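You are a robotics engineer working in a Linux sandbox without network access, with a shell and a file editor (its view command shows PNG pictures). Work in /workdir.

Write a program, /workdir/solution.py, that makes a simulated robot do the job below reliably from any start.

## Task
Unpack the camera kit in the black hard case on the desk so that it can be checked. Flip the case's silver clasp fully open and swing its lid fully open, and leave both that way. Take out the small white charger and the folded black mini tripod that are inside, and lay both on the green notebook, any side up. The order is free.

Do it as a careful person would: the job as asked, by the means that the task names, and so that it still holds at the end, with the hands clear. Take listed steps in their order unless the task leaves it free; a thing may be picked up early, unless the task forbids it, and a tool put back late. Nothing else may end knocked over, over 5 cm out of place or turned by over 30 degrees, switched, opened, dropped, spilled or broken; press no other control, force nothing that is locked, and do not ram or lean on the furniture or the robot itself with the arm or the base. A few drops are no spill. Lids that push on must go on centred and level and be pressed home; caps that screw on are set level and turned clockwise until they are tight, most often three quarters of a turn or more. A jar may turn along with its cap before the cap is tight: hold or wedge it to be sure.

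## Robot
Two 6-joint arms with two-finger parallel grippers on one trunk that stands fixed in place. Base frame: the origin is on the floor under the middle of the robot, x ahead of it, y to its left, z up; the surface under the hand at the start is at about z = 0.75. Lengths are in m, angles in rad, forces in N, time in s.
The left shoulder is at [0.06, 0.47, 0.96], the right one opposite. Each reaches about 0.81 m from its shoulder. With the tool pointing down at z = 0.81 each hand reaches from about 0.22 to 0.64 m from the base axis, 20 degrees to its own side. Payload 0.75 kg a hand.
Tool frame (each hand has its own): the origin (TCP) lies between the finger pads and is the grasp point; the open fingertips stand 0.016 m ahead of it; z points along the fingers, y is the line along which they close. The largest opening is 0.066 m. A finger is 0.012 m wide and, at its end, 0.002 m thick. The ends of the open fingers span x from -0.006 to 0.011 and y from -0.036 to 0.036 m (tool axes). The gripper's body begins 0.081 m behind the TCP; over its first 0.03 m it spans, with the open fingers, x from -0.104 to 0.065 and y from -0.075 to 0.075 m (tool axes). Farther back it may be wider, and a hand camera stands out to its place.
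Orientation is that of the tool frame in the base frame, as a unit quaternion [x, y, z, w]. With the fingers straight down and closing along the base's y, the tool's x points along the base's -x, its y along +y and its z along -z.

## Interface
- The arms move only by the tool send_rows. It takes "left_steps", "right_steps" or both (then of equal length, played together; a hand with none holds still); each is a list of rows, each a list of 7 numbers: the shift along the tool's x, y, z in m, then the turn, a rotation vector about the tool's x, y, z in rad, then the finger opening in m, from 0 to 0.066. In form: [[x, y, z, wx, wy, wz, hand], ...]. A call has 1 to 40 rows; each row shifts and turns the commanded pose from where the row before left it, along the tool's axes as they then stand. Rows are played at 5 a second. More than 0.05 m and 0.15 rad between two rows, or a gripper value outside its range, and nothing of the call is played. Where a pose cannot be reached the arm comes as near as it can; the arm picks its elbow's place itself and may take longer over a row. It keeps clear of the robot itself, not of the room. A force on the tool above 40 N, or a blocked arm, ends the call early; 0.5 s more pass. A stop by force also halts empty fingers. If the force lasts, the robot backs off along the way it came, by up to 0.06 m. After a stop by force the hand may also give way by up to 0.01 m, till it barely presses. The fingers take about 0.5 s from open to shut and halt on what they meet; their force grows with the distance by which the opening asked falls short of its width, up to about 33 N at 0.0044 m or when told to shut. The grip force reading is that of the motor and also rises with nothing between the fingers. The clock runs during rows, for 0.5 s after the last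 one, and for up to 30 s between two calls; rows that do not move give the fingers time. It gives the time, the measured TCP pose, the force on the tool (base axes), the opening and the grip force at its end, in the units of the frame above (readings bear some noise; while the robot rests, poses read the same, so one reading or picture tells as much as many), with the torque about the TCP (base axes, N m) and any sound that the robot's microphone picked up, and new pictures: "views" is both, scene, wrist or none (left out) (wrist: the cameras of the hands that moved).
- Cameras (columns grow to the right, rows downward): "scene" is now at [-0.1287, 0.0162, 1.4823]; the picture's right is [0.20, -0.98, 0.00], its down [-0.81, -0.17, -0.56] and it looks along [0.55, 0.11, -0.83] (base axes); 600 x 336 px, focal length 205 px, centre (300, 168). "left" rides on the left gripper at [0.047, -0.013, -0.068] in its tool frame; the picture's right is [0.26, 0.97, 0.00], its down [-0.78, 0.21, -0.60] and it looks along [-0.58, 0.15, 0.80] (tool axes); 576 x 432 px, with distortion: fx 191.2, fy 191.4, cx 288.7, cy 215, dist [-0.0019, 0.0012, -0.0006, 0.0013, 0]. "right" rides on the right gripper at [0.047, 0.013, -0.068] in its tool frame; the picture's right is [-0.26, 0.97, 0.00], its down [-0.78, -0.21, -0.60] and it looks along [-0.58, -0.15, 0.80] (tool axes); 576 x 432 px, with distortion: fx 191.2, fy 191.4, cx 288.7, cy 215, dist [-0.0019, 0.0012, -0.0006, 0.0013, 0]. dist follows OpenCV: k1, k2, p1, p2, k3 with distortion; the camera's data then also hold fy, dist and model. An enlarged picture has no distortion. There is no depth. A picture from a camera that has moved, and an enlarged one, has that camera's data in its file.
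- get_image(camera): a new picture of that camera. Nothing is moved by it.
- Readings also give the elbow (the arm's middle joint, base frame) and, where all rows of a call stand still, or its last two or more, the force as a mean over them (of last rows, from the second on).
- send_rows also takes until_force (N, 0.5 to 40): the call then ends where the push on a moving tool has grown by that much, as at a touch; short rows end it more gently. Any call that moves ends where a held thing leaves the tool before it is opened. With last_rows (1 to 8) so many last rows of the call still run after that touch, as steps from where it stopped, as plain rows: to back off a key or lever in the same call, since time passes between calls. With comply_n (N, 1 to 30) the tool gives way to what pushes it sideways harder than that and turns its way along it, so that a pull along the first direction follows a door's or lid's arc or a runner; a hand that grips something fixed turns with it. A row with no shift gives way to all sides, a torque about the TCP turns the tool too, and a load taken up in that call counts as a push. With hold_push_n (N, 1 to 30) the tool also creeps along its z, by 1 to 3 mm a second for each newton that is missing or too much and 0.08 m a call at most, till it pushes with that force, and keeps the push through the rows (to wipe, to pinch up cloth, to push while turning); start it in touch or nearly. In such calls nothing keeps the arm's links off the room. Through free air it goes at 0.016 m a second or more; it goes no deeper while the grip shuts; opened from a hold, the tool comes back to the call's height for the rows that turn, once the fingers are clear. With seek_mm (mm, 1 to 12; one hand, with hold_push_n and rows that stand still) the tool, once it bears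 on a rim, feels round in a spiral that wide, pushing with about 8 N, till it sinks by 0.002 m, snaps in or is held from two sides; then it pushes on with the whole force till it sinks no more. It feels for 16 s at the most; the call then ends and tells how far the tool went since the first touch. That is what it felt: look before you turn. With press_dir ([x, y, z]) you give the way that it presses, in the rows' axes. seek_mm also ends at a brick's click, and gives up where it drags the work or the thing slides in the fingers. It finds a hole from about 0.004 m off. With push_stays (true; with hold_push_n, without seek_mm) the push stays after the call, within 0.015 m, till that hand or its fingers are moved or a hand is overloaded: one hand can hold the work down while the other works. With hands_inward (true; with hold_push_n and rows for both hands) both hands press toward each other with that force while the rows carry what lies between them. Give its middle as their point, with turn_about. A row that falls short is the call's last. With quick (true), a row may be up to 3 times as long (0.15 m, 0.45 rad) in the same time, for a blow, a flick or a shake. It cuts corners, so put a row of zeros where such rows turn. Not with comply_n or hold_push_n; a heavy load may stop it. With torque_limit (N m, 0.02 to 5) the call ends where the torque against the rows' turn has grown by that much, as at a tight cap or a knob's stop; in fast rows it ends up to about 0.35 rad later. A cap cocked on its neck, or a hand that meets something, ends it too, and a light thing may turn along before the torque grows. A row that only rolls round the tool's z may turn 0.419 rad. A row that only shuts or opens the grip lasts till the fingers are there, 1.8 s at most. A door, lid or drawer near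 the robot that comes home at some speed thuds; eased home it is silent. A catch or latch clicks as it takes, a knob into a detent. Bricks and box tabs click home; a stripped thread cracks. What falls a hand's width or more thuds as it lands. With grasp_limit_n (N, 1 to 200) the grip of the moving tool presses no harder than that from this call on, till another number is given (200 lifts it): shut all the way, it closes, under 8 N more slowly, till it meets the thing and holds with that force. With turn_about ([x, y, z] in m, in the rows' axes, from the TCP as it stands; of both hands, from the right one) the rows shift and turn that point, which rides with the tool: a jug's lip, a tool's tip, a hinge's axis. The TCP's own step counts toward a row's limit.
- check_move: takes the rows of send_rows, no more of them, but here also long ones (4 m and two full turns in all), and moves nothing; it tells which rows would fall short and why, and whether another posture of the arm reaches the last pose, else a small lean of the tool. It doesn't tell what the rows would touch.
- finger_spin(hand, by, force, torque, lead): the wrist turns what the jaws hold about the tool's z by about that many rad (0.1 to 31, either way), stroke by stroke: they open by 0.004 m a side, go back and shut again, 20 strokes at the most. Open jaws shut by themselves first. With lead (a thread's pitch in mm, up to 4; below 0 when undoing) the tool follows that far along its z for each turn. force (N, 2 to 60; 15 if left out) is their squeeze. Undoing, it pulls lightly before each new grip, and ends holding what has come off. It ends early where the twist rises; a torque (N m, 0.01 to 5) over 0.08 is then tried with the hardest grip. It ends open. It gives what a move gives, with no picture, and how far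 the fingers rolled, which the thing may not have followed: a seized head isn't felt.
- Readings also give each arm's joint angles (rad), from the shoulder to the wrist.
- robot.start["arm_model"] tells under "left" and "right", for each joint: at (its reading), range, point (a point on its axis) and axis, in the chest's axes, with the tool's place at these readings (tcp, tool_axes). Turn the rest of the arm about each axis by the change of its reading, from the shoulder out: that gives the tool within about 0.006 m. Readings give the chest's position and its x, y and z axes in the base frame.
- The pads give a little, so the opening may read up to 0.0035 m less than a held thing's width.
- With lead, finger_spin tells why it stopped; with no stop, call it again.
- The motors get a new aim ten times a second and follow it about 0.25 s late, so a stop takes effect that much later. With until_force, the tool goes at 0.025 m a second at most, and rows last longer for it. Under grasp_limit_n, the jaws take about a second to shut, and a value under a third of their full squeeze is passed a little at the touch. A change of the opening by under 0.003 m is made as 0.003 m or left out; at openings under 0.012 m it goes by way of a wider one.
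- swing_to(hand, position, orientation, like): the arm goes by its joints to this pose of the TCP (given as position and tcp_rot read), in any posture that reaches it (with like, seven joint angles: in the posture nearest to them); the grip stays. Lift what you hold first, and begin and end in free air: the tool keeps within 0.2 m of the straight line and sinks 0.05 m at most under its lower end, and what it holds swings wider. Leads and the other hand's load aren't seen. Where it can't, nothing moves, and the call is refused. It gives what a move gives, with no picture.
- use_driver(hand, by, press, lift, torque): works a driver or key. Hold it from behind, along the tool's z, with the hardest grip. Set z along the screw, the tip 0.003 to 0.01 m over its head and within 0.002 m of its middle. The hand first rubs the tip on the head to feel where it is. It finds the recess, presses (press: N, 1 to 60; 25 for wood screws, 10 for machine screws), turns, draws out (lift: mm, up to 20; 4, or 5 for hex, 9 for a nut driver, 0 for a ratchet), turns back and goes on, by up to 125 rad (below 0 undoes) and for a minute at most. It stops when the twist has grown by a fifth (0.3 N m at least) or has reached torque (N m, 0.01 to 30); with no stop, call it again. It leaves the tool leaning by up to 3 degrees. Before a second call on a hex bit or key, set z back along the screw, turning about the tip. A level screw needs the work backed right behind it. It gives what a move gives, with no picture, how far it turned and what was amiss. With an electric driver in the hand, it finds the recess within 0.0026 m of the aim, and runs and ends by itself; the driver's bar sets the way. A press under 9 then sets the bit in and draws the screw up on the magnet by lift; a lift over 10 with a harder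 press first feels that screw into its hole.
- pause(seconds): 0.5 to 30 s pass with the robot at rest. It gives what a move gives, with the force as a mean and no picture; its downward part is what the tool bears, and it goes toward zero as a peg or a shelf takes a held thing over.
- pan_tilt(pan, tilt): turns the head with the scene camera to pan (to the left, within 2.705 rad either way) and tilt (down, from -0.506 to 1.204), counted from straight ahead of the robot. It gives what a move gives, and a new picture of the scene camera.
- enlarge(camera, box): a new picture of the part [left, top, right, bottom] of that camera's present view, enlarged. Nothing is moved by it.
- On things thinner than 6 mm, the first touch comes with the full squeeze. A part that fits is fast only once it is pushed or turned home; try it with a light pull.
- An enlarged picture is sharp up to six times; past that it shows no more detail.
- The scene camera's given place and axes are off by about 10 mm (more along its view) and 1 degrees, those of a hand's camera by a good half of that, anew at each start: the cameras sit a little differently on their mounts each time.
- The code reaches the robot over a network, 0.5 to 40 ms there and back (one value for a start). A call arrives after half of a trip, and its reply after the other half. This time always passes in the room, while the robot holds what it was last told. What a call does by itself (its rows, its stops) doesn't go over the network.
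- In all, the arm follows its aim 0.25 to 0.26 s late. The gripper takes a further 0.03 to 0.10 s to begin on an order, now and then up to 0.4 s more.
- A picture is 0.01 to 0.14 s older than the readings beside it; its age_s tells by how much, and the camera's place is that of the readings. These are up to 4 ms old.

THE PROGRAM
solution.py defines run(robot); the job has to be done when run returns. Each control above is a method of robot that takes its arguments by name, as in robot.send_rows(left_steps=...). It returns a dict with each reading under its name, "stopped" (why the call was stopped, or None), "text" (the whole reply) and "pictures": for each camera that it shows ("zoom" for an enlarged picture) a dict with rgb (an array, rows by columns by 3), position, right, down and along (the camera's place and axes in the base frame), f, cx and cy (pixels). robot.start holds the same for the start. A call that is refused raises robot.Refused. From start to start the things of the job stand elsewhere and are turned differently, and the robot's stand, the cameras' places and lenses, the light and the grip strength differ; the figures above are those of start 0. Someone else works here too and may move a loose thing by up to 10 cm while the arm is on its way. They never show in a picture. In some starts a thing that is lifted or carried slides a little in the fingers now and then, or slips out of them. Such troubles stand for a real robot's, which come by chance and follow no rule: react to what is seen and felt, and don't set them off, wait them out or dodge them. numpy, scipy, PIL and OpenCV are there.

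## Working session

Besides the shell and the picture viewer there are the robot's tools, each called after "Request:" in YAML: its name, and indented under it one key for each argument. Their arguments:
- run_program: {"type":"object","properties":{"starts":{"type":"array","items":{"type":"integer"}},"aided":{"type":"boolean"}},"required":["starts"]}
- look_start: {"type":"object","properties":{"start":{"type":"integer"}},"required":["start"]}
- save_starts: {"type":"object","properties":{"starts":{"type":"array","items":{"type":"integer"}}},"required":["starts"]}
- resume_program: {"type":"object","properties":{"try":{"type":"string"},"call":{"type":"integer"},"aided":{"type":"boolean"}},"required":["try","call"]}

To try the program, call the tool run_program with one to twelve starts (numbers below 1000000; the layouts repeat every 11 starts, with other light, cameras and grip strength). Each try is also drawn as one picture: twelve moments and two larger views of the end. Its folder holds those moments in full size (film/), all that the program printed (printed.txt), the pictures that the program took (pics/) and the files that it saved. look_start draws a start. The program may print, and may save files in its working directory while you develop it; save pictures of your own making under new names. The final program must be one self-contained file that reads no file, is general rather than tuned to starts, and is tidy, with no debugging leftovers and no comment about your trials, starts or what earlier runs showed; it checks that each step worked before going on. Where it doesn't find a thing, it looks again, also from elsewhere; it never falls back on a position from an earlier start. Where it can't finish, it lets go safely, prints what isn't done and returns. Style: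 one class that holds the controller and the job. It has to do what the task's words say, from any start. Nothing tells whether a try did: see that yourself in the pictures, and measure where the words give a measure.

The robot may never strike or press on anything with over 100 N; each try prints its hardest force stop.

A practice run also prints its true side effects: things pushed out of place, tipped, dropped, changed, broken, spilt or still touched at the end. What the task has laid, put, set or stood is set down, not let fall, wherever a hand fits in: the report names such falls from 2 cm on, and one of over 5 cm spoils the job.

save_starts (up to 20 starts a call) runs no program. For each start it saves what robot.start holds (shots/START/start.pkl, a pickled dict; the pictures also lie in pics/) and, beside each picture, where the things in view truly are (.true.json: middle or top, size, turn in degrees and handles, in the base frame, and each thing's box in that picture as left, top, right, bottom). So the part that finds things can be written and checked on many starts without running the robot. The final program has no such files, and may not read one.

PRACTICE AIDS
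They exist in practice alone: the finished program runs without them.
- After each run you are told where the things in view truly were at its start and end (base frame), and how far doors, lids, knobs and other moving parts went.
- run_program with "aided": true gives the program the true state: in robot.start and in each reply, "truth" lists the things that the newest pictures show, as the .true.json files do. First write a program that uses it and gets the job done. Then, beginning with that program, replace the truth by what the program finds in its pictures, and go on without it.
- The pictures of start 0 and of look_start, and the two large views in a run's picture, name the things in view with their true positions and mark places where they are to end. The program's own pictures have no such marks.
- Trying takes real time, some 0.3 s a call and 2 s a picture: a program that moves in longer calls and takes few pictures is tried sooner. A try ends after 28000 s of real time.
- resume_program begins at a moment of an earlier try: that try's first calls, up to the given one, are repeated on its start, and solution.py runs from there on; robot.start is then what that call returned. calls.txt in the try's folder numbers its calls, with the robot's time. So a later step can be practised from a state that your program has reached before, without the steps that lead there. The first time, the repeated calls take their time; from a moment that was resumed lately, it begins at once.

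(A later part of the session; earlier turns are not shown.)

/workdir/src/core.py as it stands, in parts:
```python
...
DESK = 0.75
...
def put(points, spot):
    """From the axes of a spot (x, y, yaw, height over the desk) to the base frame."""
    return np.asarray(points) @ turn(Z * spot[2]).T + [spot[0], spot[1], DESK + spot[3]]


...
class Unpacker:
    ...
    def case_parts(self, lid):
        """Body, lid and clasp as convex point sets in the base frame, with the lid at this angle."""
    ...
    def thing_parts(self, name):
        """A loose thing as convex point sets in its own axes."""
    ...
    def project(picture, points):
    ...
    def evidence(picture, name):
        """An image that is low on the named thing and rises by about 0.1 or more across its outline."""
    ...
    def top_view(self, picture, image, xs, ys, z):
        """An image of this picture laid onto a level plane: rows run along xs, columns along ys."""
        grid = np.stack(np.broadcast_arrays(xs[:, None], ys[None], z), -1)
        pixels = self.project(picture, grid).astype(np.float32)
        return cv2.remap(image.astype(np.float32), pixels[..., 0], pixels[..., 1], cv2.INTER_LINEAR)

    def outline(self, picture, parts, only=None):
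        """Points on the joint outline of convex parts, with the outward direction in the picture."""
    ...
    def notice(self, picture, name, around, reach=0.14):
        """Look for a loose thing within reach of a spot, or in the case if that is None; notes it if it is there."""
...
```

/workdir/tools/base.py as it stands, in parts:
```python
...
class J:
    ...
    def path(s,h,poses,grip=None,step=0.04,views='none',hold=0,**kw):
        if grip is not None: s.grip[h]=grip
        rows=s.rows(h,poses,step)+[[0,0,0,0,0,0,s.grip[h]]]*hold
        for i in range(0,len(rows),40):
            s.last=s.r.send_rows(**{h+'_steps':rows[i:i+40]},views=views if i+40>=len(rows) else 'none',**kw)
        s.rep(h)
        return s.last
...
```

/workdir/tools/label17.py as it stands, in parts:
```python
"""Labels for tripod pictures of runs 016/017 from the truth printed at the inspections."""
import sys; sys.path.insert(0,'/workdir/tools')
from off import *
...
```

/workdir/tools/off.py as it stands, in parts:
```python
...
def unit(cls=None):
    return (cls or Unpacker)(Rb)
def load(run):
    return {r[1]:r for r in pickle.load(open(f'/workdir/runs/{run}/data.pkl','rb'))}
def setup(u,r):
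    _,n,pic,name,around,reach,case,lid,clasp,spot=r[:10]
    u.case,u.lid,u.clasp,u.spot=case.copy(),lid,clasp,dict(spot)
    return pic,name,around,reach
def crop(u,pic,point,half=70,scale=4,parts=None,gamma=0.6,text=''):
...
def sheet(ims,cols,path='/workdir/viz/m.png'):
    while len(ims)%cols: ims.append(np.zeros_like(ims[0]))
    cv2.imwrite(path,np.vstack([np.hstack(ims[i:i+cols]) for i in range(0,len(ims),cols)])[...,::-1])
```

View /workdir/viz/m.png

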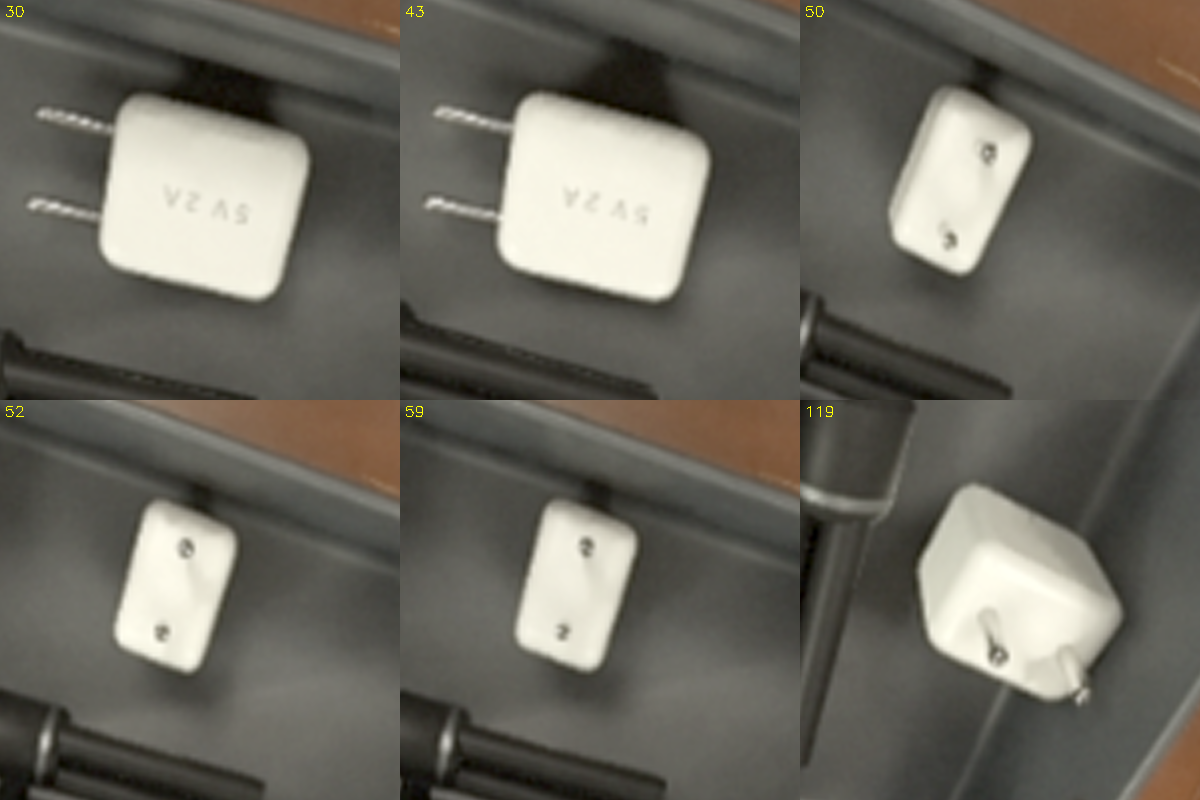

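```bash
cd /workdir && awk '{print}' runs/018_start5/calls.txt | cut -c1-150 | sed -n '95,160p'; grep '^## ' runs/018_start5/log.txt | sed -n '3,5p' | cut -c1-520
```

```text
95 141.4 s send_rows
96 142.8 s send_rows
97 144.1 s send_rows
98 146.1 s send_rows
99 148.0 s send_rows
100 148.1 s get_image
101 150.0 s send_rows
102 152.1 s send_rows
103 154.2 s send_rows
104 156.2 s send_rows
105 157.6 s swing_to
106 160.2 s send_rows
107 160.2 s enlarge
108 160.4 s enlarge
109 160.6 s enlarge
110 160.6 s enlarge
111 160.8 s enlarge
112 161.1 s enlarge
113 161.2 s enlarge
114 164.5 s send_rows
115 165.9 s send_rows
116 165.9 s get_image
117 167.5 s send_rows
118 168.9 s send_rows
119 170.2 s send_rows
120 170.2 s get_image
121 172.3 s send_rows
122 173.7 s send_rows
123 173.7 s get_image
124 177.0 s send_rows
125 178.3 s send_rows
126 179.7 s send_rows
127 181.6 s send_rows
128 183.4 s send_rows
129 185.7 s send_rows
130 188.1 s send_rows
131 189.4 s swing_to
132 192.4 s send_rows
133 192.5 s enlarge
134 192.6 s enlarge
135 192.8 s enlarge
136 192.9 s enlarge
137 193.1 s enlarge
138 193.3 s enlarge
139 193.3 s enlarge
140 196.7 s send_rows
141 198.0 s send_rows
142 198.0 s get_image
143 199.7 s send_rows
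144 199.8 s get_image
145 202.3 s send_rows
146 204.5 s swing_to
147 204.5 s enlarge
148 204.7 s enlarge
149 204.9 s enlarge
150 204.9 s enlarge
151 205.1 s enlarge
152 205.1 s enlarge
153 208.5 s send_rows
154 209.8 s send_rows
155 209.8 s get_image
156 211.5 s send_rows
157 211.5 s get_image
158 214.3 s send_rows
159 216.4 s swing_to
160 216.4 s enlarge
## inspect t 123.6 [('e clasp', 100.0, [0.403, 0.041, 0.808], None, None), ('ase lid', 115.0, [0.419, 0.308, 0.909], None, None), ('charger', None, [0.385, 0.155, 0.766], -93.0, 0), ('otebook', None, [0.345, -0.189, 0.756], -21.0, 0), (' tripod', None, [0.44, 0.097, 0.766], -94.0, 20), ('rd case', None, [0.41, 0.15, 0.789], -3.0, 0)]
## inspect t 160.2 [('e clasp', 100.0, [0.403, 0.041, 0.808], None, None), ('ase lid', 115.0, [0.419, 0.308, 0.909], None, None), ('charger', None, [0.39, 0.154, 0.766], -90.0, 0), ('otebook', None, [0.345, -0.189, 0.756], -21.0, 0), (' tripod', None, [0.44, 0.097, 0.766], -94.0, 20), ('rd case', None, [0.41, 0.15, 0.789], -3.0, 0)]
## inspect t 192.4 [('e clasp', 100.0, [0.403, 0.041, 0.808], None, None), ('ase lid', 115.0, [0.419, 0.308, 0.909], None, None), ('charger', None, [0.383, 0.149, 0.785], 72.0, 90), ('otebook', None, [0.345, -0.189, 0.756], -21.0, 0), (' tripod', None, [0.44, 0.097, 0.766], -94.0, 20), ('rd case', None, [0.41, 0.149, 0.789], -3.0, 0)]
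```

```bash
cd /workdir && cat > solution.py <<'E'
import cv2, numpy as np
def run(robot):
    r = robot.get_image(camera="left")
    cv2.imwrite("probe.png", r["pictures"]["left"]["rgb"][..., ::-1])
    print([(t["name"], t["centre"], t.get("yaw"), t.get("tilt")) for t in r.get("truth", [])])
    print(robot.start["text"][:420])
E
```

```text
(no output)
```

Request:
resume_program:
  try: "018_start5"
  call: 127
  aided: true

```text
start 5: the program ran to its end; ended at 182 s after 1 calls; force stops 0; side effects: charger is still touched; plug charger was let fall 5 cm into its place; picture: runs/019_start5/film.png
truly, at the start (base frame, m): hard case clasp middle [0.41, 0.047, 0.826], turned to 0.0 degrees (shut 0.0, open 100.0); hard case lid middle [0.41, 0.149, 0.849], turned to -0.0 degrees (shut 0.0, open 115.0); notebook middle [0.345, -0.189, 0.756], turned -21.0 degrees; hard case middle [0.41, 0.146, 0.789], turned 0.0 degrees
truly, at the end (base frame, m): hard case clasp middle [0.403, 0.041, 0.808], turned to 100.0 degrees (shut 0.0, open 100.0); hard case lid middle [0.419, 0.308, 0.909], turned to 115.0 degrees (shut 0.0, open 115.0); plug charger middle [0.384, 0.108, 0.768], turned -90.0 degrees; notebook middle [0.345, -0.189, 0.756], turned -21.0 degrees; folded mini tripod middle [0.44, 0.097, 0.766], turned -94.0 degrees; hard case middle [0.41, 0.149, 0.789], turned -3.0 degrees; front tripod leg middle [0.434, 0.154, 0.774], turned to -0.0 degrees (shut 0.0, open 55.0); lower tripod leg middle [0.437, 0.154, 0.76], turned to -0.0 degrees (shut 0.0, open 55.0); rear tripod leg middle [0.447, 0.154, 0.769], turned to -0.0 degrees (shut 0.0, open 55.0); left drawstring middle [0.65, 0.175, 0.757]; pencil drawer middle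 [0.462, 0.365, 0.644], slid to 0.0 (shut 0.0, open 0.312); right drawstring middle [0.654, 0.1, 0.757]; cable drawer middle [0.462, -0.087, 0.644], slid to 0.0 (shut 0.0, open 0.312); left drawstring knot middle [0.687, 0.284, 0.754], turned 11.0 degrees; drawstring bag middle [0.777, 0.159, 0.757]
truly, parts that move: hard case clasp turns from 0 (shut) to 100 (open) degrees: 0 at the start, 0 to 100 on the way, 100 at the end; hard case lid turns from 0 (shut) to 115 (open) degrees: -0 at the start, -0 to 115 on the way, 115 at the end; cable drawer slides from 0 (shut) to 312 (open) mm: 0 at the start, 0 to 0 on the way, 0 at the end; pencil drawer slides from 0 (shut) to 312 (open) mm: 0 at the start, 0 to 0 on the way, 0 at the end; front tripod leg turns from 0 (shut) to 55 (open) degrees: -0 at the start, -0 to -0 on the way, -0 at the end; lower tripod leg turns from 0 (shut) to 55 (open) degrees: -0 at the start, -0 to -0 on the way, -0 at the end; rear tripod leg turns from 0 (shut) to 55 (open) degrees: -0 at the start, -0 to -0 on the way, -0 at the end
[('hard case clasp', [0.403, 0.041, 0.808], None, None), ('hard case lid', [0.419, 0.308, 0.909], None, None), ('plug charger', [0.384, 0.108, 0.768], -90.0, 7), ('notebook', [0.345, -0.189, 0.756], -21.0, 0), ('folded mini tripod', [0.44, 0.097, 0.766], -94.0, 20), ('hard case', [0.41, 0.149, 0.789], -3.0, 0), ('front tripod leg', [0.434, 0.154, 0.774], None, None), ('lower tripod leg', [0.437, 0.154, 0.76], None, None), ('rear tripod leg', [0.447, 0.154, 0.769], None, None), ('left drawstring', [0.65, 0.175, 0.757], None, None), ('pencil drawer', [0.462, 0.365, 0.644], None, None), ('right drawstring', [0.654, 0.1, 0.757], None, None), ('cable drawer', [0.462, -0.087, 0.644], None, None), ('left drawstring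 knot', [0.687, 0.284, 0.754], 11.0, 0), ('drawstring bag', [0.777, 0.159, 0.757], None, None)]
time: 181.6
left_position: [0.4039, 0.1662, 0.7947]
left_tcp_rot: [0.015, 0.996, -0.001, -0.089]
left_force: [-2.8, 5.8, 18.6]
left_mean force: [-1.74, 5.24, 19.38]
left_wrist_torque: [-0.33, 0.08, -0.05]
left_opening: 0.0651
left_gripper_force: 0.1
left_joint angles: [0.675, 0.681, 0.0, 1.47, 0.122, 1.134, 0.585]
left_elbow: [0.243, 0.3231, 1.1559]
right_position: [0.2704, -0.4199, 1.0965]
right_tcp_rot: [-0.001, 1.
```

```bash
cd /workdir && f(){ n=$(grep -n "TROUBLE" runs/$1/log.txt | sed -n "${2}p" | cut -d: -f1); sed -n "$((n-$3)),$((n+$4))p" runs/$1/log.txt | grep -v "^left_\|^right_\|shift" | sed -e "s/('e clasp.*'charger'/('charger'/" | cut -c1-250; echo; }; f 018_start17 1 16 9; f 018_start7 1 9 9;  f 018_start14 1 9 9
```

```text
  v037 notice inspect charger  [291.1  -0.2 110.5   0. ] m0.83 0.84 0.49
inspect ['charger', 'tripod'] case [376.9 164.5  -3.1   0. ] lid 115.4 clasp 100 {'charger': -0.093}
## inspect t 191.8 [('charger', None, [0.284, -0.017, 0.762], -70.0, 0), ('otebook', None, [0.305, -0.18, 0.756], -169.0, 0), (' tripod', None, [0.398, 0.099, 0.766], -94.0, 20), ('rd case', None, [0.367, 0.151, 0.789], -3.0, 0)]
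  grasp right {'quarter': 2.0, 'lean': 0.0, 'pitch': 0.0, 'slide': 0.0, 'bite': 0.008, 'opening': 0.066} clear 0.0167
   move pick right err [0.5 1.3 3.6] F [5.3, 13.8, 4.5] open 0.0659 q [1.1 1.5 2.3] 
  v038 register x [-3.1  2.6 -1.5 -7.3  7.1 29.6] sd [ 7.6  6.4  4.1 28.7 38.3 29.7] share 0.81
  v039 notice pick charger  [292.   -1.4 110.5   0. ] m0.77 1.00 0.49
  grasp right {'quarter': 2.0, 'lean': 0.0, 'pitch': 0.0, 'slide': 0.0, 'bite': 0.008, 'opening': 0.066} clear 0.0158
   move pick right err [-0.8 -1.7 -2.5] F [5.3, 9.9, -5.1] open 0.0659 q [1.2 1.3 2.4] 
  v040 register x [0. 0. 0. 0. 0. 0.] sd [ 7.8  6.7  4.5 30.6 39.7 31.5] share 0.00
  v041 notice pick charger  [291.8  -1.4 112.4   0. ] m0.74 1.00 0.47
  grasp right {'quarter': 2.0, 'lean': 0.0, 'pitch': 0.0, 'slide': 0.0, 'bite': 0.008, 'opening': 0.066} clear 0.0174
   move pick right err [1.  2.5 4.8] F [-1.7, -2.6, -3.1] open 0.0659 q [1.3 1.1 2.4] 
   stroke pick right err [0.6 2.2 1.9] F [2.7, 6.4, 7.9] open 0.0659 q [1.3 1.1 2.4] 
TROUBLE unpack RuntimeError('the fingers missed the charger') ['unpack', 'pick', 'pick']
   stroke draw_back right err [-0.3 -0.3 -2.9] F [-0.6, -3.9, -8.7] open 0.0 q [1.2 1.3 2.4] 
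   stroke park right err [0.1 8.  2.1] F [-2.5, -1.0, -9.6] open 0.0 q [1.4 1.7 2.2] 
  v042 track_case x [  0.2   0.1  -2.4  -3.5 646.8] sd [  0.7   0.8   7.8   3.2 707.8] share 0.91
  v043 track_case x [  -0.1   -0.2    1.6   -5.  -136.9] sd [  0.5   0.5   4.7   2.3 440.8] share 0.76
  v044 notice find_notebook notebook  [ 314.7 -173.4  100.6    0. ] m0.31 0.69
  v045 notice inspect charger  False m0.63 0.38 0.43 0.11 0.13 0.17 0.24
inspect ['charger', 'tripod'] case [376.9 164.4  -3.2   0. ] lid 115.5 clasp 94 {}
## inspect t 222.0 [('charger', None, [0.377, 0.018, 0.762], -68.0, 0), ('otebook', None, [0.305, -0.18, 0.756], -169.0, 0), (' tripod', None, [0.398, 0.099, 0.766], -94.0, 20), ('rd case', None, [0.367, 0.151, 0.789], -3.0, 0)]
   move hunt left err [-0.  -1.8  0.2] F [-12.2, 13.7, -5.1] open 0.0659 q [1.4 1.4 0.8] 

   move pick left err [ 0.3 -0.1 -3.9] F [14.7, -22.9, 2.3] open 0.035 q [1.1 1.5 2.4] 
  v056 register x [ -3.8   0.6   2.1  -7.2  11.4 -26.1] sd [0.7 0.6 0.5 2.8 5.1 3.3] share 0.88
  v057 notice pick tripod inside [358.  107.4  84.    4. ] m0.30
  grasp left {'quarter': 0.0, 'lean': 0.0, 'pitch': -8.0, 'slide': 0.0, 'bite': 0.0085, 'opening': 0.032} clear 0.0054
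   move pick left err [ 0.7  1.2 -0.2] F [2.5, -4.8, 6.1] open 0.0659 q [1.3 1.3 2.4] 
  v058 register x [-0.1 -1.2  0.8 -0.1 -2.4  5. ] sd [0.3 0.5 0.2 3.1 4.5 2.5] share 0.82
  v059 notice pick tripod inside False m0.32
TROUBLE unpack RuntimeError('the left hand does not see the tripod') ['unpack', 'pick', 'pick']
   stroke draw_back left err [ 1.5  1.2 -2.5] F [-15.0, 22.0, -6.5] open 0.0659 q [1.  1.7 2.4] 
   stroke park left err [ 3.1 -1.3  3. ] F [11.6, -13.5, 5.8] open 0.0659 q [1.4 1.8 2.3] 
  v060 track_case x [   1.6   -0.4    4.4   -6.2 -345. ] sd [  0.6   0.9   7.6   3.3 764. ] share 0.80
  v061 track_case x [  -0.1   -0.3    2.3   -8.3 -155.2] sd [  0.4   0.5   4.8   2.2 455.5] share 0.70
  v062 notice find_notebook notebook  [ 304.1 -340.5  125.2    0. ] m0.19 0.73
  v063 notice inspect charger  [ 248.9 -310.6  121.2   13. ] m0.72 0.74 0.47 0.05 0.10
inspect ['tripod'] case [363.3 104.3  -4.3   0. ] lid 114.5 clasp 104 {'charger': 0.027}
## inspect t 272.5 [('charger', None, [0.264, -0.315, 0.775], -59.0, 0), ('otebook', None, [0.318, -0.336, 0.756], -144.0, 0), (' tripod', None, [0.369, 0.068, 0.766], -95.0, 20)]
   move hunt left err [-0.9  0.3 -0.4] F [-4.6, 4.5, -7.2] open 0.0659 q [1.2 1.5 0.9] 

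   move pick left err [ 0.9 -0.8 -1.6] F [14.4, -16.8, 0.7] open 0.0344 q [1.3 1.5 2.4] 
  v056 register x [-2.1 -0.7  0.7 -6.7  3.4 -9.3] sd [0.7 0.4 0.5 3.  5.  3.1] share 0.86
  v057 notice pick tripod inside [373.9 151.9  87.    4. ] m0.33
  grasp left {'quarter': 0.0, 'lean': 0.0, 'pitch': -8.0, 'slide': 0.0, 'bite': 0.0085, 'opening': 0.038} clear 0.0058
   move pick left err [ 0.4 -1.1  0.8] F [1.8, -3.4, 6.2] open 0.0659 q [1.4 1.3 2.4] 
  v058 register x [-0.3  0.  -0.   3.  -1.4  3.6] sd [0.4 0.3 0.2 3.2 4.7 2.5] share 0.83
  v059 notice pick tripod inside False m0.33
TROUBLE unpack RuntimeError('the left hand does not see the tripod') ['unpack', 'pick', 'pick']
   stroke draw_back left err [ 0.2 -1.3 -1. ] F [-9.1, 13.3, -5.5] open 0.0659 q [1.2 1.6 2.4] 
   stroke park left err [ 1.  -3.5  2.4] F [11.7, -12.6, 5.9] open 0.0659 q [1.4 1.8 2.3] 
  v060 track_case x [   1.    -0.7    6.2    6.7 -672.9] sd [  0.6   0.8   7.6   3.2 683.7] share 0.93
  v061 track_case x [  0.2   0.1  -0.3   8.9 308.2] sd [  0.5   0.5   4.9   2.2 428.2] share 0.83
  v062 notice find_notebook notebook  [ 375.2 -156.6  146.2    0. ] m0.22 0.78
  v063 notice inspect charger  [ 312.  -142.2  143.9   13. ] m0.70 0.70 0.50
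inspect ['tripod'] case [376.3 153.7  -2.2   0. ] lid 114.6 clasp 96 {'charger': 0.023}
## inspect t 272.3 [('charger', None, [0.307, -0.154, 0.775], -37.0, 0), ('otebook', None, [0.364, -0.16, 0.756], -124.0, 0), (' tripod', None, [0.368, 0.111, 0.766], -92.0, 21), ('rd case', None, [0.368, 0.148, 0.789], -3.0, 0)]
   move hunt left err [-0.3  1.1  0.4] F [-11.7, 13.1, -2.3] open 0.0659 q [1.4 1.4 0.8] 
```

```bash
cd /workdir && f(){ n=$(grep -n "TROUBLE" runs/$1/log.txt | sed -n "${2}p" | cut -d: -f1); sed -n "$((n-$3)),$((n+$4))p" runs/$1/log.txt | grep -v "^left_\|^right_\|shift" | sed -e "s/('e clasp.*'charger'/('charger'/" | cut -c1-250; echo; }; f 018_start20 1 28 52
```

```text
  grasp right {'quarter': 0.0, 'lean': -18.0, 'pitch': -16.0, 'slide': 0.0, 'bite': 0.0002, 'opening': 0.054} clear 0.0169
   move pick right err [-1.2  0.   1.1] F [-1.0, -3.0, -8.3] open 0.0659 q [1.9 0.9 1.8] 
  v068 register x [-6.6 -0.7  0.3  8.1 13.8 28. ] sd [ 5.   2.9  4.4  9.6 26.7 12.3] share 0.75
  v069 notice pick tripod  [302.5 -56.2 345.    0. ] m0.34
  grasp right {'quarter': 0.0, 'lean': -12.0, 'pitch': -16.0, 'slide': 0.0, 'bite': 0.0029, 'opening': 0.054} clear 0.0159
   move pick right err [ 1.1 -0.8 -0.5] F [2.4, 7.3, -4.1] open 0.0659 q [1.8 0.9 1.7] 
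  v070 register x [-1.5  1.  -0.2  0.3 -0.9  1.4] sd [ 3.5  2.6  3.9 11.7 29.  15.5] share 0.69
  v071 notice pick tripod  [302.5 -57.5 342.    0. ] m0.29
  grasp right {'quarter': 0.0, 'lean': -12.0, 'pitch': -16.0, 'slide': 0.0, 'bite': 0.0029, 'opening': 0.054} clear 0.0142
   move pick right err [ 1.1 -1.6  0.3] F [-6.7, -12.5, 4.6] open 0.054 q [1.7 0.8 1.8] 
   stroke pick right err [ 0.3 -0.3  0.6] F [-6.6, -12.4, 4.7] open 0.054 q [1.7 0.7 1.8] 
  picked 0.023 32.8
STOP time: 343.5
TROUBLE unpack RuntimeError('the right hand was stopped: stopped in row 8 (right hand): the held thing left the tool; the commanded pose is now the measured one') ['unpack', 'stroke', 'stroke', 'drive', 'drive']
   stroke draw_back right err [3.6 3.7 8.8] F [1.1, 1.7, -8.5] open 0.0 q [1.7 1.  1.8] 
   stroke park right err [2.5 1.4 9.5] F [0.3, 2.4, -8.3] open 0.0 q [1.7 1.4 1.5] 
  v073 track_case x [   0.1    0.2    0.2    7.9 -662.7] sd [  0.6   0.8   7.    3.1 649. ] share 0.91
  v074 track_case x [-0.2  0.  -1.   8.1 10.2] sd [  0.4   0.5   4.6   2.1 422.9] share 0.81
  v075 notice find_notebook notebook  [ 296.8 -220.8   69.9    0. ] m0.20 0.87
  v076 notice inspect charger  [ 289.3 -159.    73.6   13. ] m0.83 0.89 0.41
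  v077 notice inspect tripod  [325.4 -21.9 327.    0. ] m0.31
inspect ['tripod'] case [347.  106.4   2.    0. ] lid 114.3 clasp 98 {'tripod': -0.118, 'charger': 0.026}
## inspect t 351.4 [('charger', None, [0.294, -0.169, 0.775], -106.0, 0), ('otebook', None, [0.3, -0.221, 0.756], -22.0, 0), (' tripod', None, [0.314, 0.0, 0.764], 148.0, 176)]
  grasp right {'quarter': 0.0, 'lean': 0.0, 'pitch': 8.0, 'slide': 0.0, 'bite': 0.0085, 'opening': 0.032} clear -0.0112
   move pick right err [-0.2  0.7  5.5] F [-7.6, -12.6, -5.2] open 0.0659 q [1.  1.5 1.5] 
  v078 register x [-9.4  7.1  3.9 20.7  8.  92.2] sd [ 4.2  3.3  2.5 20.  31.7 10.2] share 0.95
  v079 notice pick tripod  [324.1 -25.6 330.    0. ] m0.23
  grasp right {'quarter': 0.0, 'lean': 0.0, 'pitch': 8.0, 'slide': 0.0, 'bite': 0.0085, 'opening': 0.038} clear -0.0113
   move pick right err [-1.3 -1.9 -5. ] F [-1.8, -1.5, -8.7] open 0.0659 q [1.2 1.3 1.5] 
  v080 register x [ -6.8  -0.8  -1.4  -0.9 -33.3   6. ] sd [ 2.   2.1  2.2 19.2 26.2 14.7] share 0.75
  v081 notice pick tripod  [325.4 -25.6 330.    0. ] m0.30
  grasp right {'quarter': 0.0, 'lean': 0.0, 'pitch': 0.0, 'slide': 0.0, 'bite': 0.0085, 'opening': 0.038} clear -0.0118
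STOP time: 372.4
TROUBLE unpack RuntimeError('the right hand was stopped: stopped in row 3 (right hand): the force on the tool passed its limit at 42 N (the readings are from after the stop); the commanded pose is now the measured o ['unpack', 'pick', 'pick', 'move',
   stroke draw_back right err [ -3.1  -9.5 -18.7] F [-0.7, -0.6, -10.0] open 0.0382 q [1.3 1.2 1.6] 
   stroke park right err [ -0.9  -9.9 -15.2] F [2.8, 5.2, -6.4] open 0.0382 q [1.6 1.5 1.4] 
  v082 track_case x [   3.9    8.3   41.6    8.2 -723.4] sd [  0.6   0.7   7.1   3.1 645.6] share 0.92
  v083 track_case x [-0.1 -0.  -0.   8.3 23.8] sd [  0.4   0.5   4.6   2.1 420.4] share 0.81
  v084 notice find_notebook notebook  [ 296.7 -220.8   70.     0. ] m0.21 0.86
  v085 notice inspect charger  [ 289.3 -159.    73.7   13. ] m0.82 0.88 0.41
  v086 notice inspect tripod  [325.4 -21.9 327.    0. ] m0.31
inspect ['tripod'] case [350.8 114.6   4.3   0. ] lid 114.3 clasp 98 {'tripod': -0.118, 'charger': 0.027}
## inspect t 380.2 [('charger', None, [0.294, -0.169, 0.775], -106.0, 0), ('otebook', None, [0.3, -0.221, 0.756], -22.0, 0), (' tripod', None, [0.314, 0.0, 0.765], 148.0, 176), ('rd case', None, [0.37, 0.112, 0.789], 3.0, 0)]
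  grasp right {'quarter': 0.0, 'lean': -18.0, 'pitch': -16.0, 'slide': 0.0, 'bite': 0.0036, 'opening': 0.032} clear 0.0011
   move pick right err [-1.  -0.2  0.7] F [-2.8, -16.2, -1.5] open 0.0659 q [1.6 1.  2.1] 
  v087 register x [-15.1   4.2   4.9  22.6 -12.3 142.6] sd [ 6.1  4.2  6.4 12.6 38.8 17.2] share 0.77
  v088 notice pick tripod  [322.9 -23.1 330.    0. ] m0.31
  grasp right {'quarter': 0.0, 'lean': -18.0, 'pitch': -16.0, 'slide': 0.0, 'bite': 0.0036, 'opening': 0.032} clear 0.0044
   move pick right err [1.  1.4 1.8] F [-2.6, -5.0, -5.3] open 0.0659 q [1.6 0.9 2.2] 
  v089 register x [ -4.3   2.1  -2.8  -3.2 -12.5  -2. ] sd [ 3.7  2.6  4.9 12.  37.  20.2] share 0.74
```

```bash
cd /workdir && cat > /tmp/a1.py <<'E'
import sys; sys.path.insert(0,'/workdir/tools')
from off import *
u=unit()
ims=[]
for run,ns in (('018_start7',(57,59)),('018_start14',(57,59))):
  D=load(run)
  for n in ns:
    r=D[n]; pic,name,around,reach=setup(u,r)
    im=(255*(pic['rgb']/255)**0.55).astype(np.uint8)
    pts,_=u.outline(pic,[put(p,u.spot['tripod']) for p in u.thing_parts('tripod')])
    for p in u.project(pic,pts): cv2.circle(im,(int(p[0]),int(p[1])),0,(0,255,255),-1)
    ims.append(im)
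    print(run,n,u.spot['tripod'],[(t['centre'],t.get('yaw')) for t in r[10] if 'mini' in t['name']])
sheet(ims,2)
E
python /tmp/a1.py
```

```text
018_start7 57 [0.36177392 0.10494569 1.46607657 0.004     ] [([0.369, 0.068, 0.766], -95.0)]
018_start7 59 [0.35802392 0.10744569 1.46607657 0.004     ] [([0.369, 0.068, 0.766], -95.0)]
018_start14 57 [0.37511938 0.15437561 1.51843645 0.004     ] [([0.368, 0.111, 0.766], -92.0)]
018_start14 59 [0.37386938 0.15187561 1.51843645 0.004     ] [([0.368, 0.111, 0.766], -92.0)]
```

View /workdir/viz/m.png

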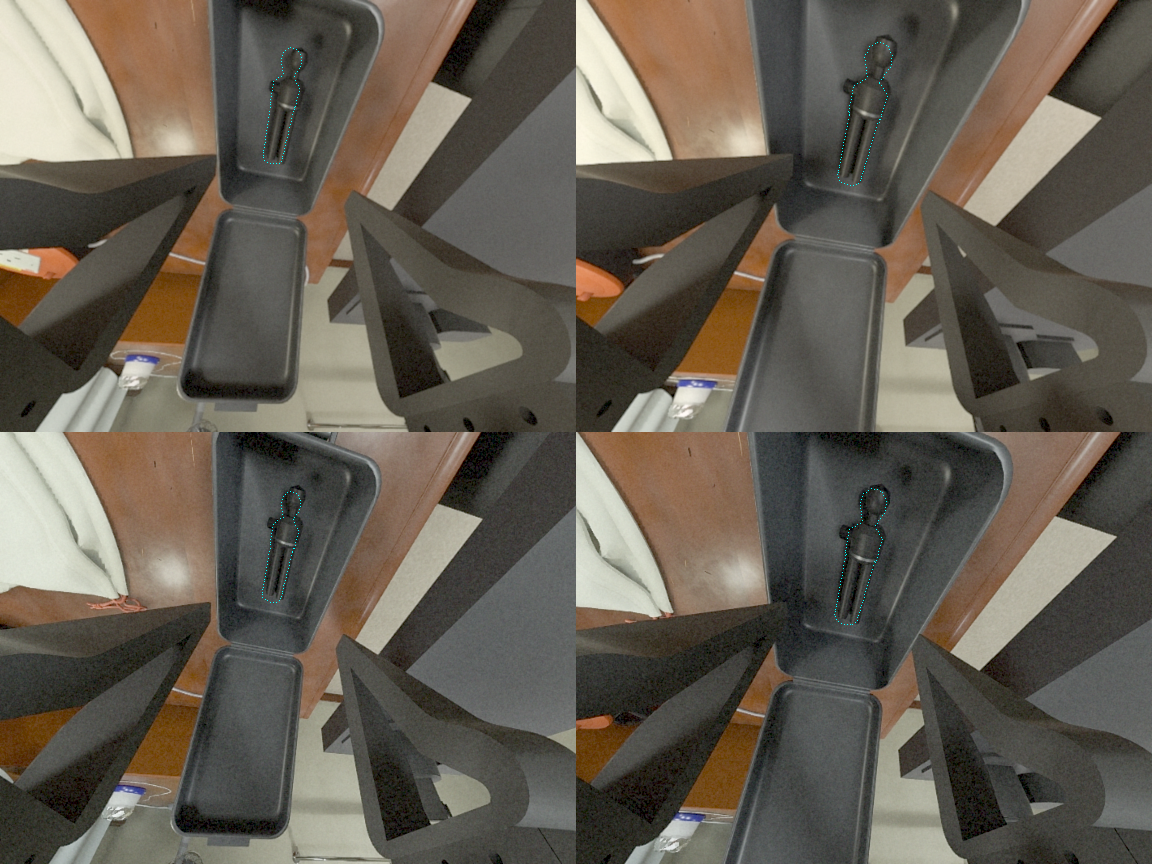

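```bash
cd /workdir && cat > /tmp/a2.py <<'E'
import sys,glob; sys.path.insert(0,'/workdir/tools')
from off import *
class U(Unpacker):
    def match(s,*a):
        r=super().match(*a); s.raw=r.copy(); s.a=a; return r
u=unit(U)
for run in sorted(glob.glob('/workdir/runs/018_*')):
  run=run.split('/')[-1]
  D=load(run); out=[]
  for n,r in D.items():
    if r[3]!='tripod': continue
    pic,name,around,reach=setup(u,r)
    ok=u.notice(pic,name,around,reach)
    out.append('%d%s:%.2f%s'%(n,'i' if around is None else '',u.raw.max(),'' if ok else '!'))
  print(run,' '.join(out))
D=load('018_start7'); pic,name,around,reach=setup(u,D[59]); u.notice(pic,name,around,reach)
p,name,xs,ys,yaws,level=u.a
im=u.top_view(p,u.evidence(p,name),xs,ys,DESK+level+0.014); fr=u.top_view(p,p['free'],xs,ys,DESK+level+0.014)
k=np.unravel_index(u.raw.argmax(),u.raw.shape); print(np.degrees(yaws[k[0]]),xs[k[1]],ys[k[2]])
im=(im-im.min())/(np.percentile(im,80)-im.min())*255
g=np.dstack(np.gradient(cv2.GaussianBlur(im/255*(1),(0,0),0.5)))
o=np.dstack([np.clip(im,0,255)]*3).astype(np.uint8); o[fr<1,2]=255
cv2.imwrite('/workdir/viz/m.png',cv2.resize(o,None,fx=5,fy=5,interpolation=cv2.INTER_NEAREST))
E
python /tmp/a2.py
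```

```text
018_start10 28i:0.75 31i:0.63 51i:0.78 53i:0.76 55i:0.70 58i:0.59 60i:0.46 69:0.75
018_start14 28i:0.69 31i:0.61 50i:0.73 52i:0.71 54i:0.63 57i:0.58 59i:0.41! 65i:0.72 67i:0.68 69i:0.54 77:0.86 79:0.83 81:0.75 90:0.73
018_start17 28i:0.64 31i:0.62 172i:0.70 174i:0.69 177i:0.66 181i:0.47 184i:0.44! 190i:0.72 192i:0.70 195i:0.61 203:0.85 205:0.86 207:0.82 215:0.80
018_start20 28i:0.64 31i:0.42! 50i:0.77 52i:0.74 54i:0.76 57i:0.49 59i:0.52 67:0.66 69:0.66 71:0.67 77:0.64 79:0.67 81:0.63 86:0.65 88:0.58 90:0.63 99:0.65
018_start5 28i:0.65 31i:0.66 41i:0.66 44i:0.63 106i:0.72 108i:0.69 111i:0.67 115i:0.68 118i:0.70 124:0.28! 126i:0.73 128i:0.88 131i:0.87 138:0.62 140:0.65 142:0.64 149:0.84
018_start7 28i:0.64 31i:0.60 50i:0.73 52i:0.72 54i:0.70 57i:0.48 59i:0.44! 65i:0.71 67i:0.70 69i:0.56 77:0.86 79:0.88 81:0.83 90:0.58
84.0 0.3442739210706619 0.09119568537070323
```

View /workdir/viz/m.png

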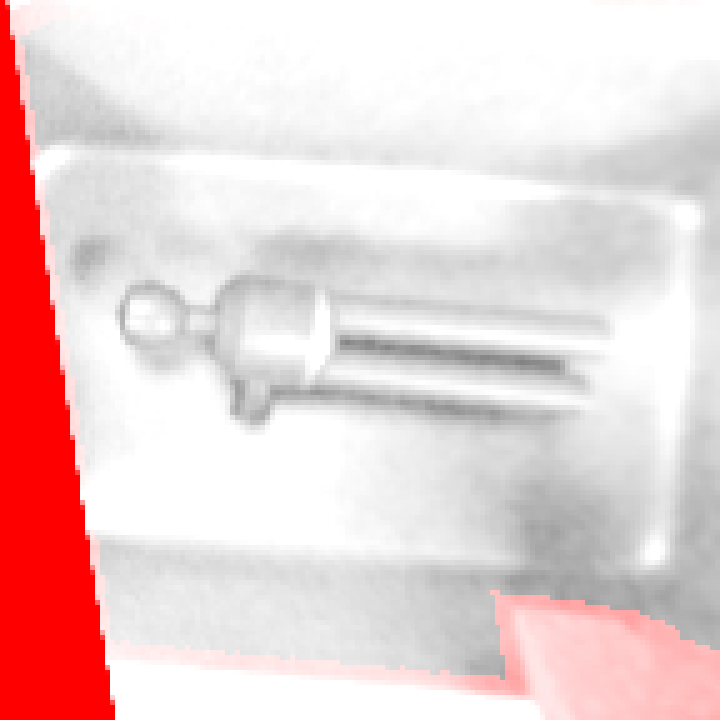

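```bash
cd /workdir && sed -n '/v045 notice/,/v077/p' runs/018_start17/log.txt | grep "notice\|grasp\|TROUBLE" | cut -c1-170; cat > /tmp/a1.py <<'E'
import sys; sys.path.insert(0,'/workdir/tools')
from off import *
u=unit()
D=load('018_start17')
ims=[]
for n in (45,48,51,54,57,59):
    r=D[n]; pic,name,around,reach=setup(u,r)
    ims.append(crop(u,pic,np.array([0.386,0.035,0.765]),half=66,scale=3,text=str(n),parts=u.case_parts(u.lid)))
sheet(ims,3)
E
python /tmp/a1.py
```

```text
  v045 notice inspect charger  False m0.63 0.38 0.43 0.11 0.13 0.17 0.24
  v047 notice hunt charger inside False m0.42 0.12 0.09 0.28 0.24 0.17 0.16
  v048 notice hunt charger  False m0.72 0.06 0.07 0.00 0.00 0.24 0.17
  v050 notice hunt charger inside False m0.39 0.20 0.22
  v051 notice hunt charger  False m0.50 0.11 0.09 0.20 0.25 0.07 0.14
  v053 notice hunt charger inside False m0.50 0.13 0.09 0.11 0.10 0.39 0.21
  v054 notice hunt charger  False m0.64 0.22 0.24 0.23 0.22 0.26 0.33
  v056 notice hunt charger inside False m0.25
  v057 notice hunt charger  [459.9 -93.6 174.    0. ] m0.92 0.41 0.37 0.36 0.13 0.21 0.25
  grasp right {'quarter': 2.0, 'lean': 0.0, 'pitch': 0.0, 'slide': 0.0, 'bite': 0.008, 'opening': 0.066} clear 0.0838
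  v059 notice pick charger  False m0.90 0.36 0.26 0.20 0.27 0.13 0.08
TROUBLE unpack RuntimeError('the right hand does not see the charger') ['unpack', 'pick', 'pick']
  v062 notice find_notebook notebook  [ 314.9 -173.4  100.5    0. ] m0.30 0.69
  v063 notice inspect charger  False m0.62 0.38 0.38 0.11 0.15 0.14 0.16
  v065 notice hunt charger inside False m0.41 0.20 0.22 0.14 0.17 0.22 0.26
  v066 notice hunt charger  False m0.74 0.09 0.07 0.00 0.00 0.17 0.17
  v068 notice hunt charger inside False m0.36 0.20 0.21
  v069 notice hunt charger  False m0.54 0.14 0.13 0.14 0.21 0.12 0.16
  v071 notice hunt charger inside False m0.51 0.12 0.12 0.12 0.10 0.40 0.24
  v072 notice hunt charger  False m0.64 0.24 0.24 0.18 0.21 0.21 0.20
  v074 notice hunt charger  [ 567.8 -173.8  174.     0. ] m0.91 0.42 0.25 0.11 0.12 0.15 0.14
  grasp right {'quarter': 2.0, 'lean': 0.0, 'pitch': -8.0, 'slide': 0.0, 'bite': 0.008, 'opening': 0.066} clear 0.2082
  v076 notice pick charger  False m0.91 0.30 0.29 0.14 0.16 0.21 0.08
TROUBLE unpack RuntimeError('the right hand does not see the charger') ['unpack', 'pick', 'pick']
TROUBLE draw_back RuntimeError("a pose is out of the right arm's reach") ['draw_back', 'stroke', 'stroke']
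```

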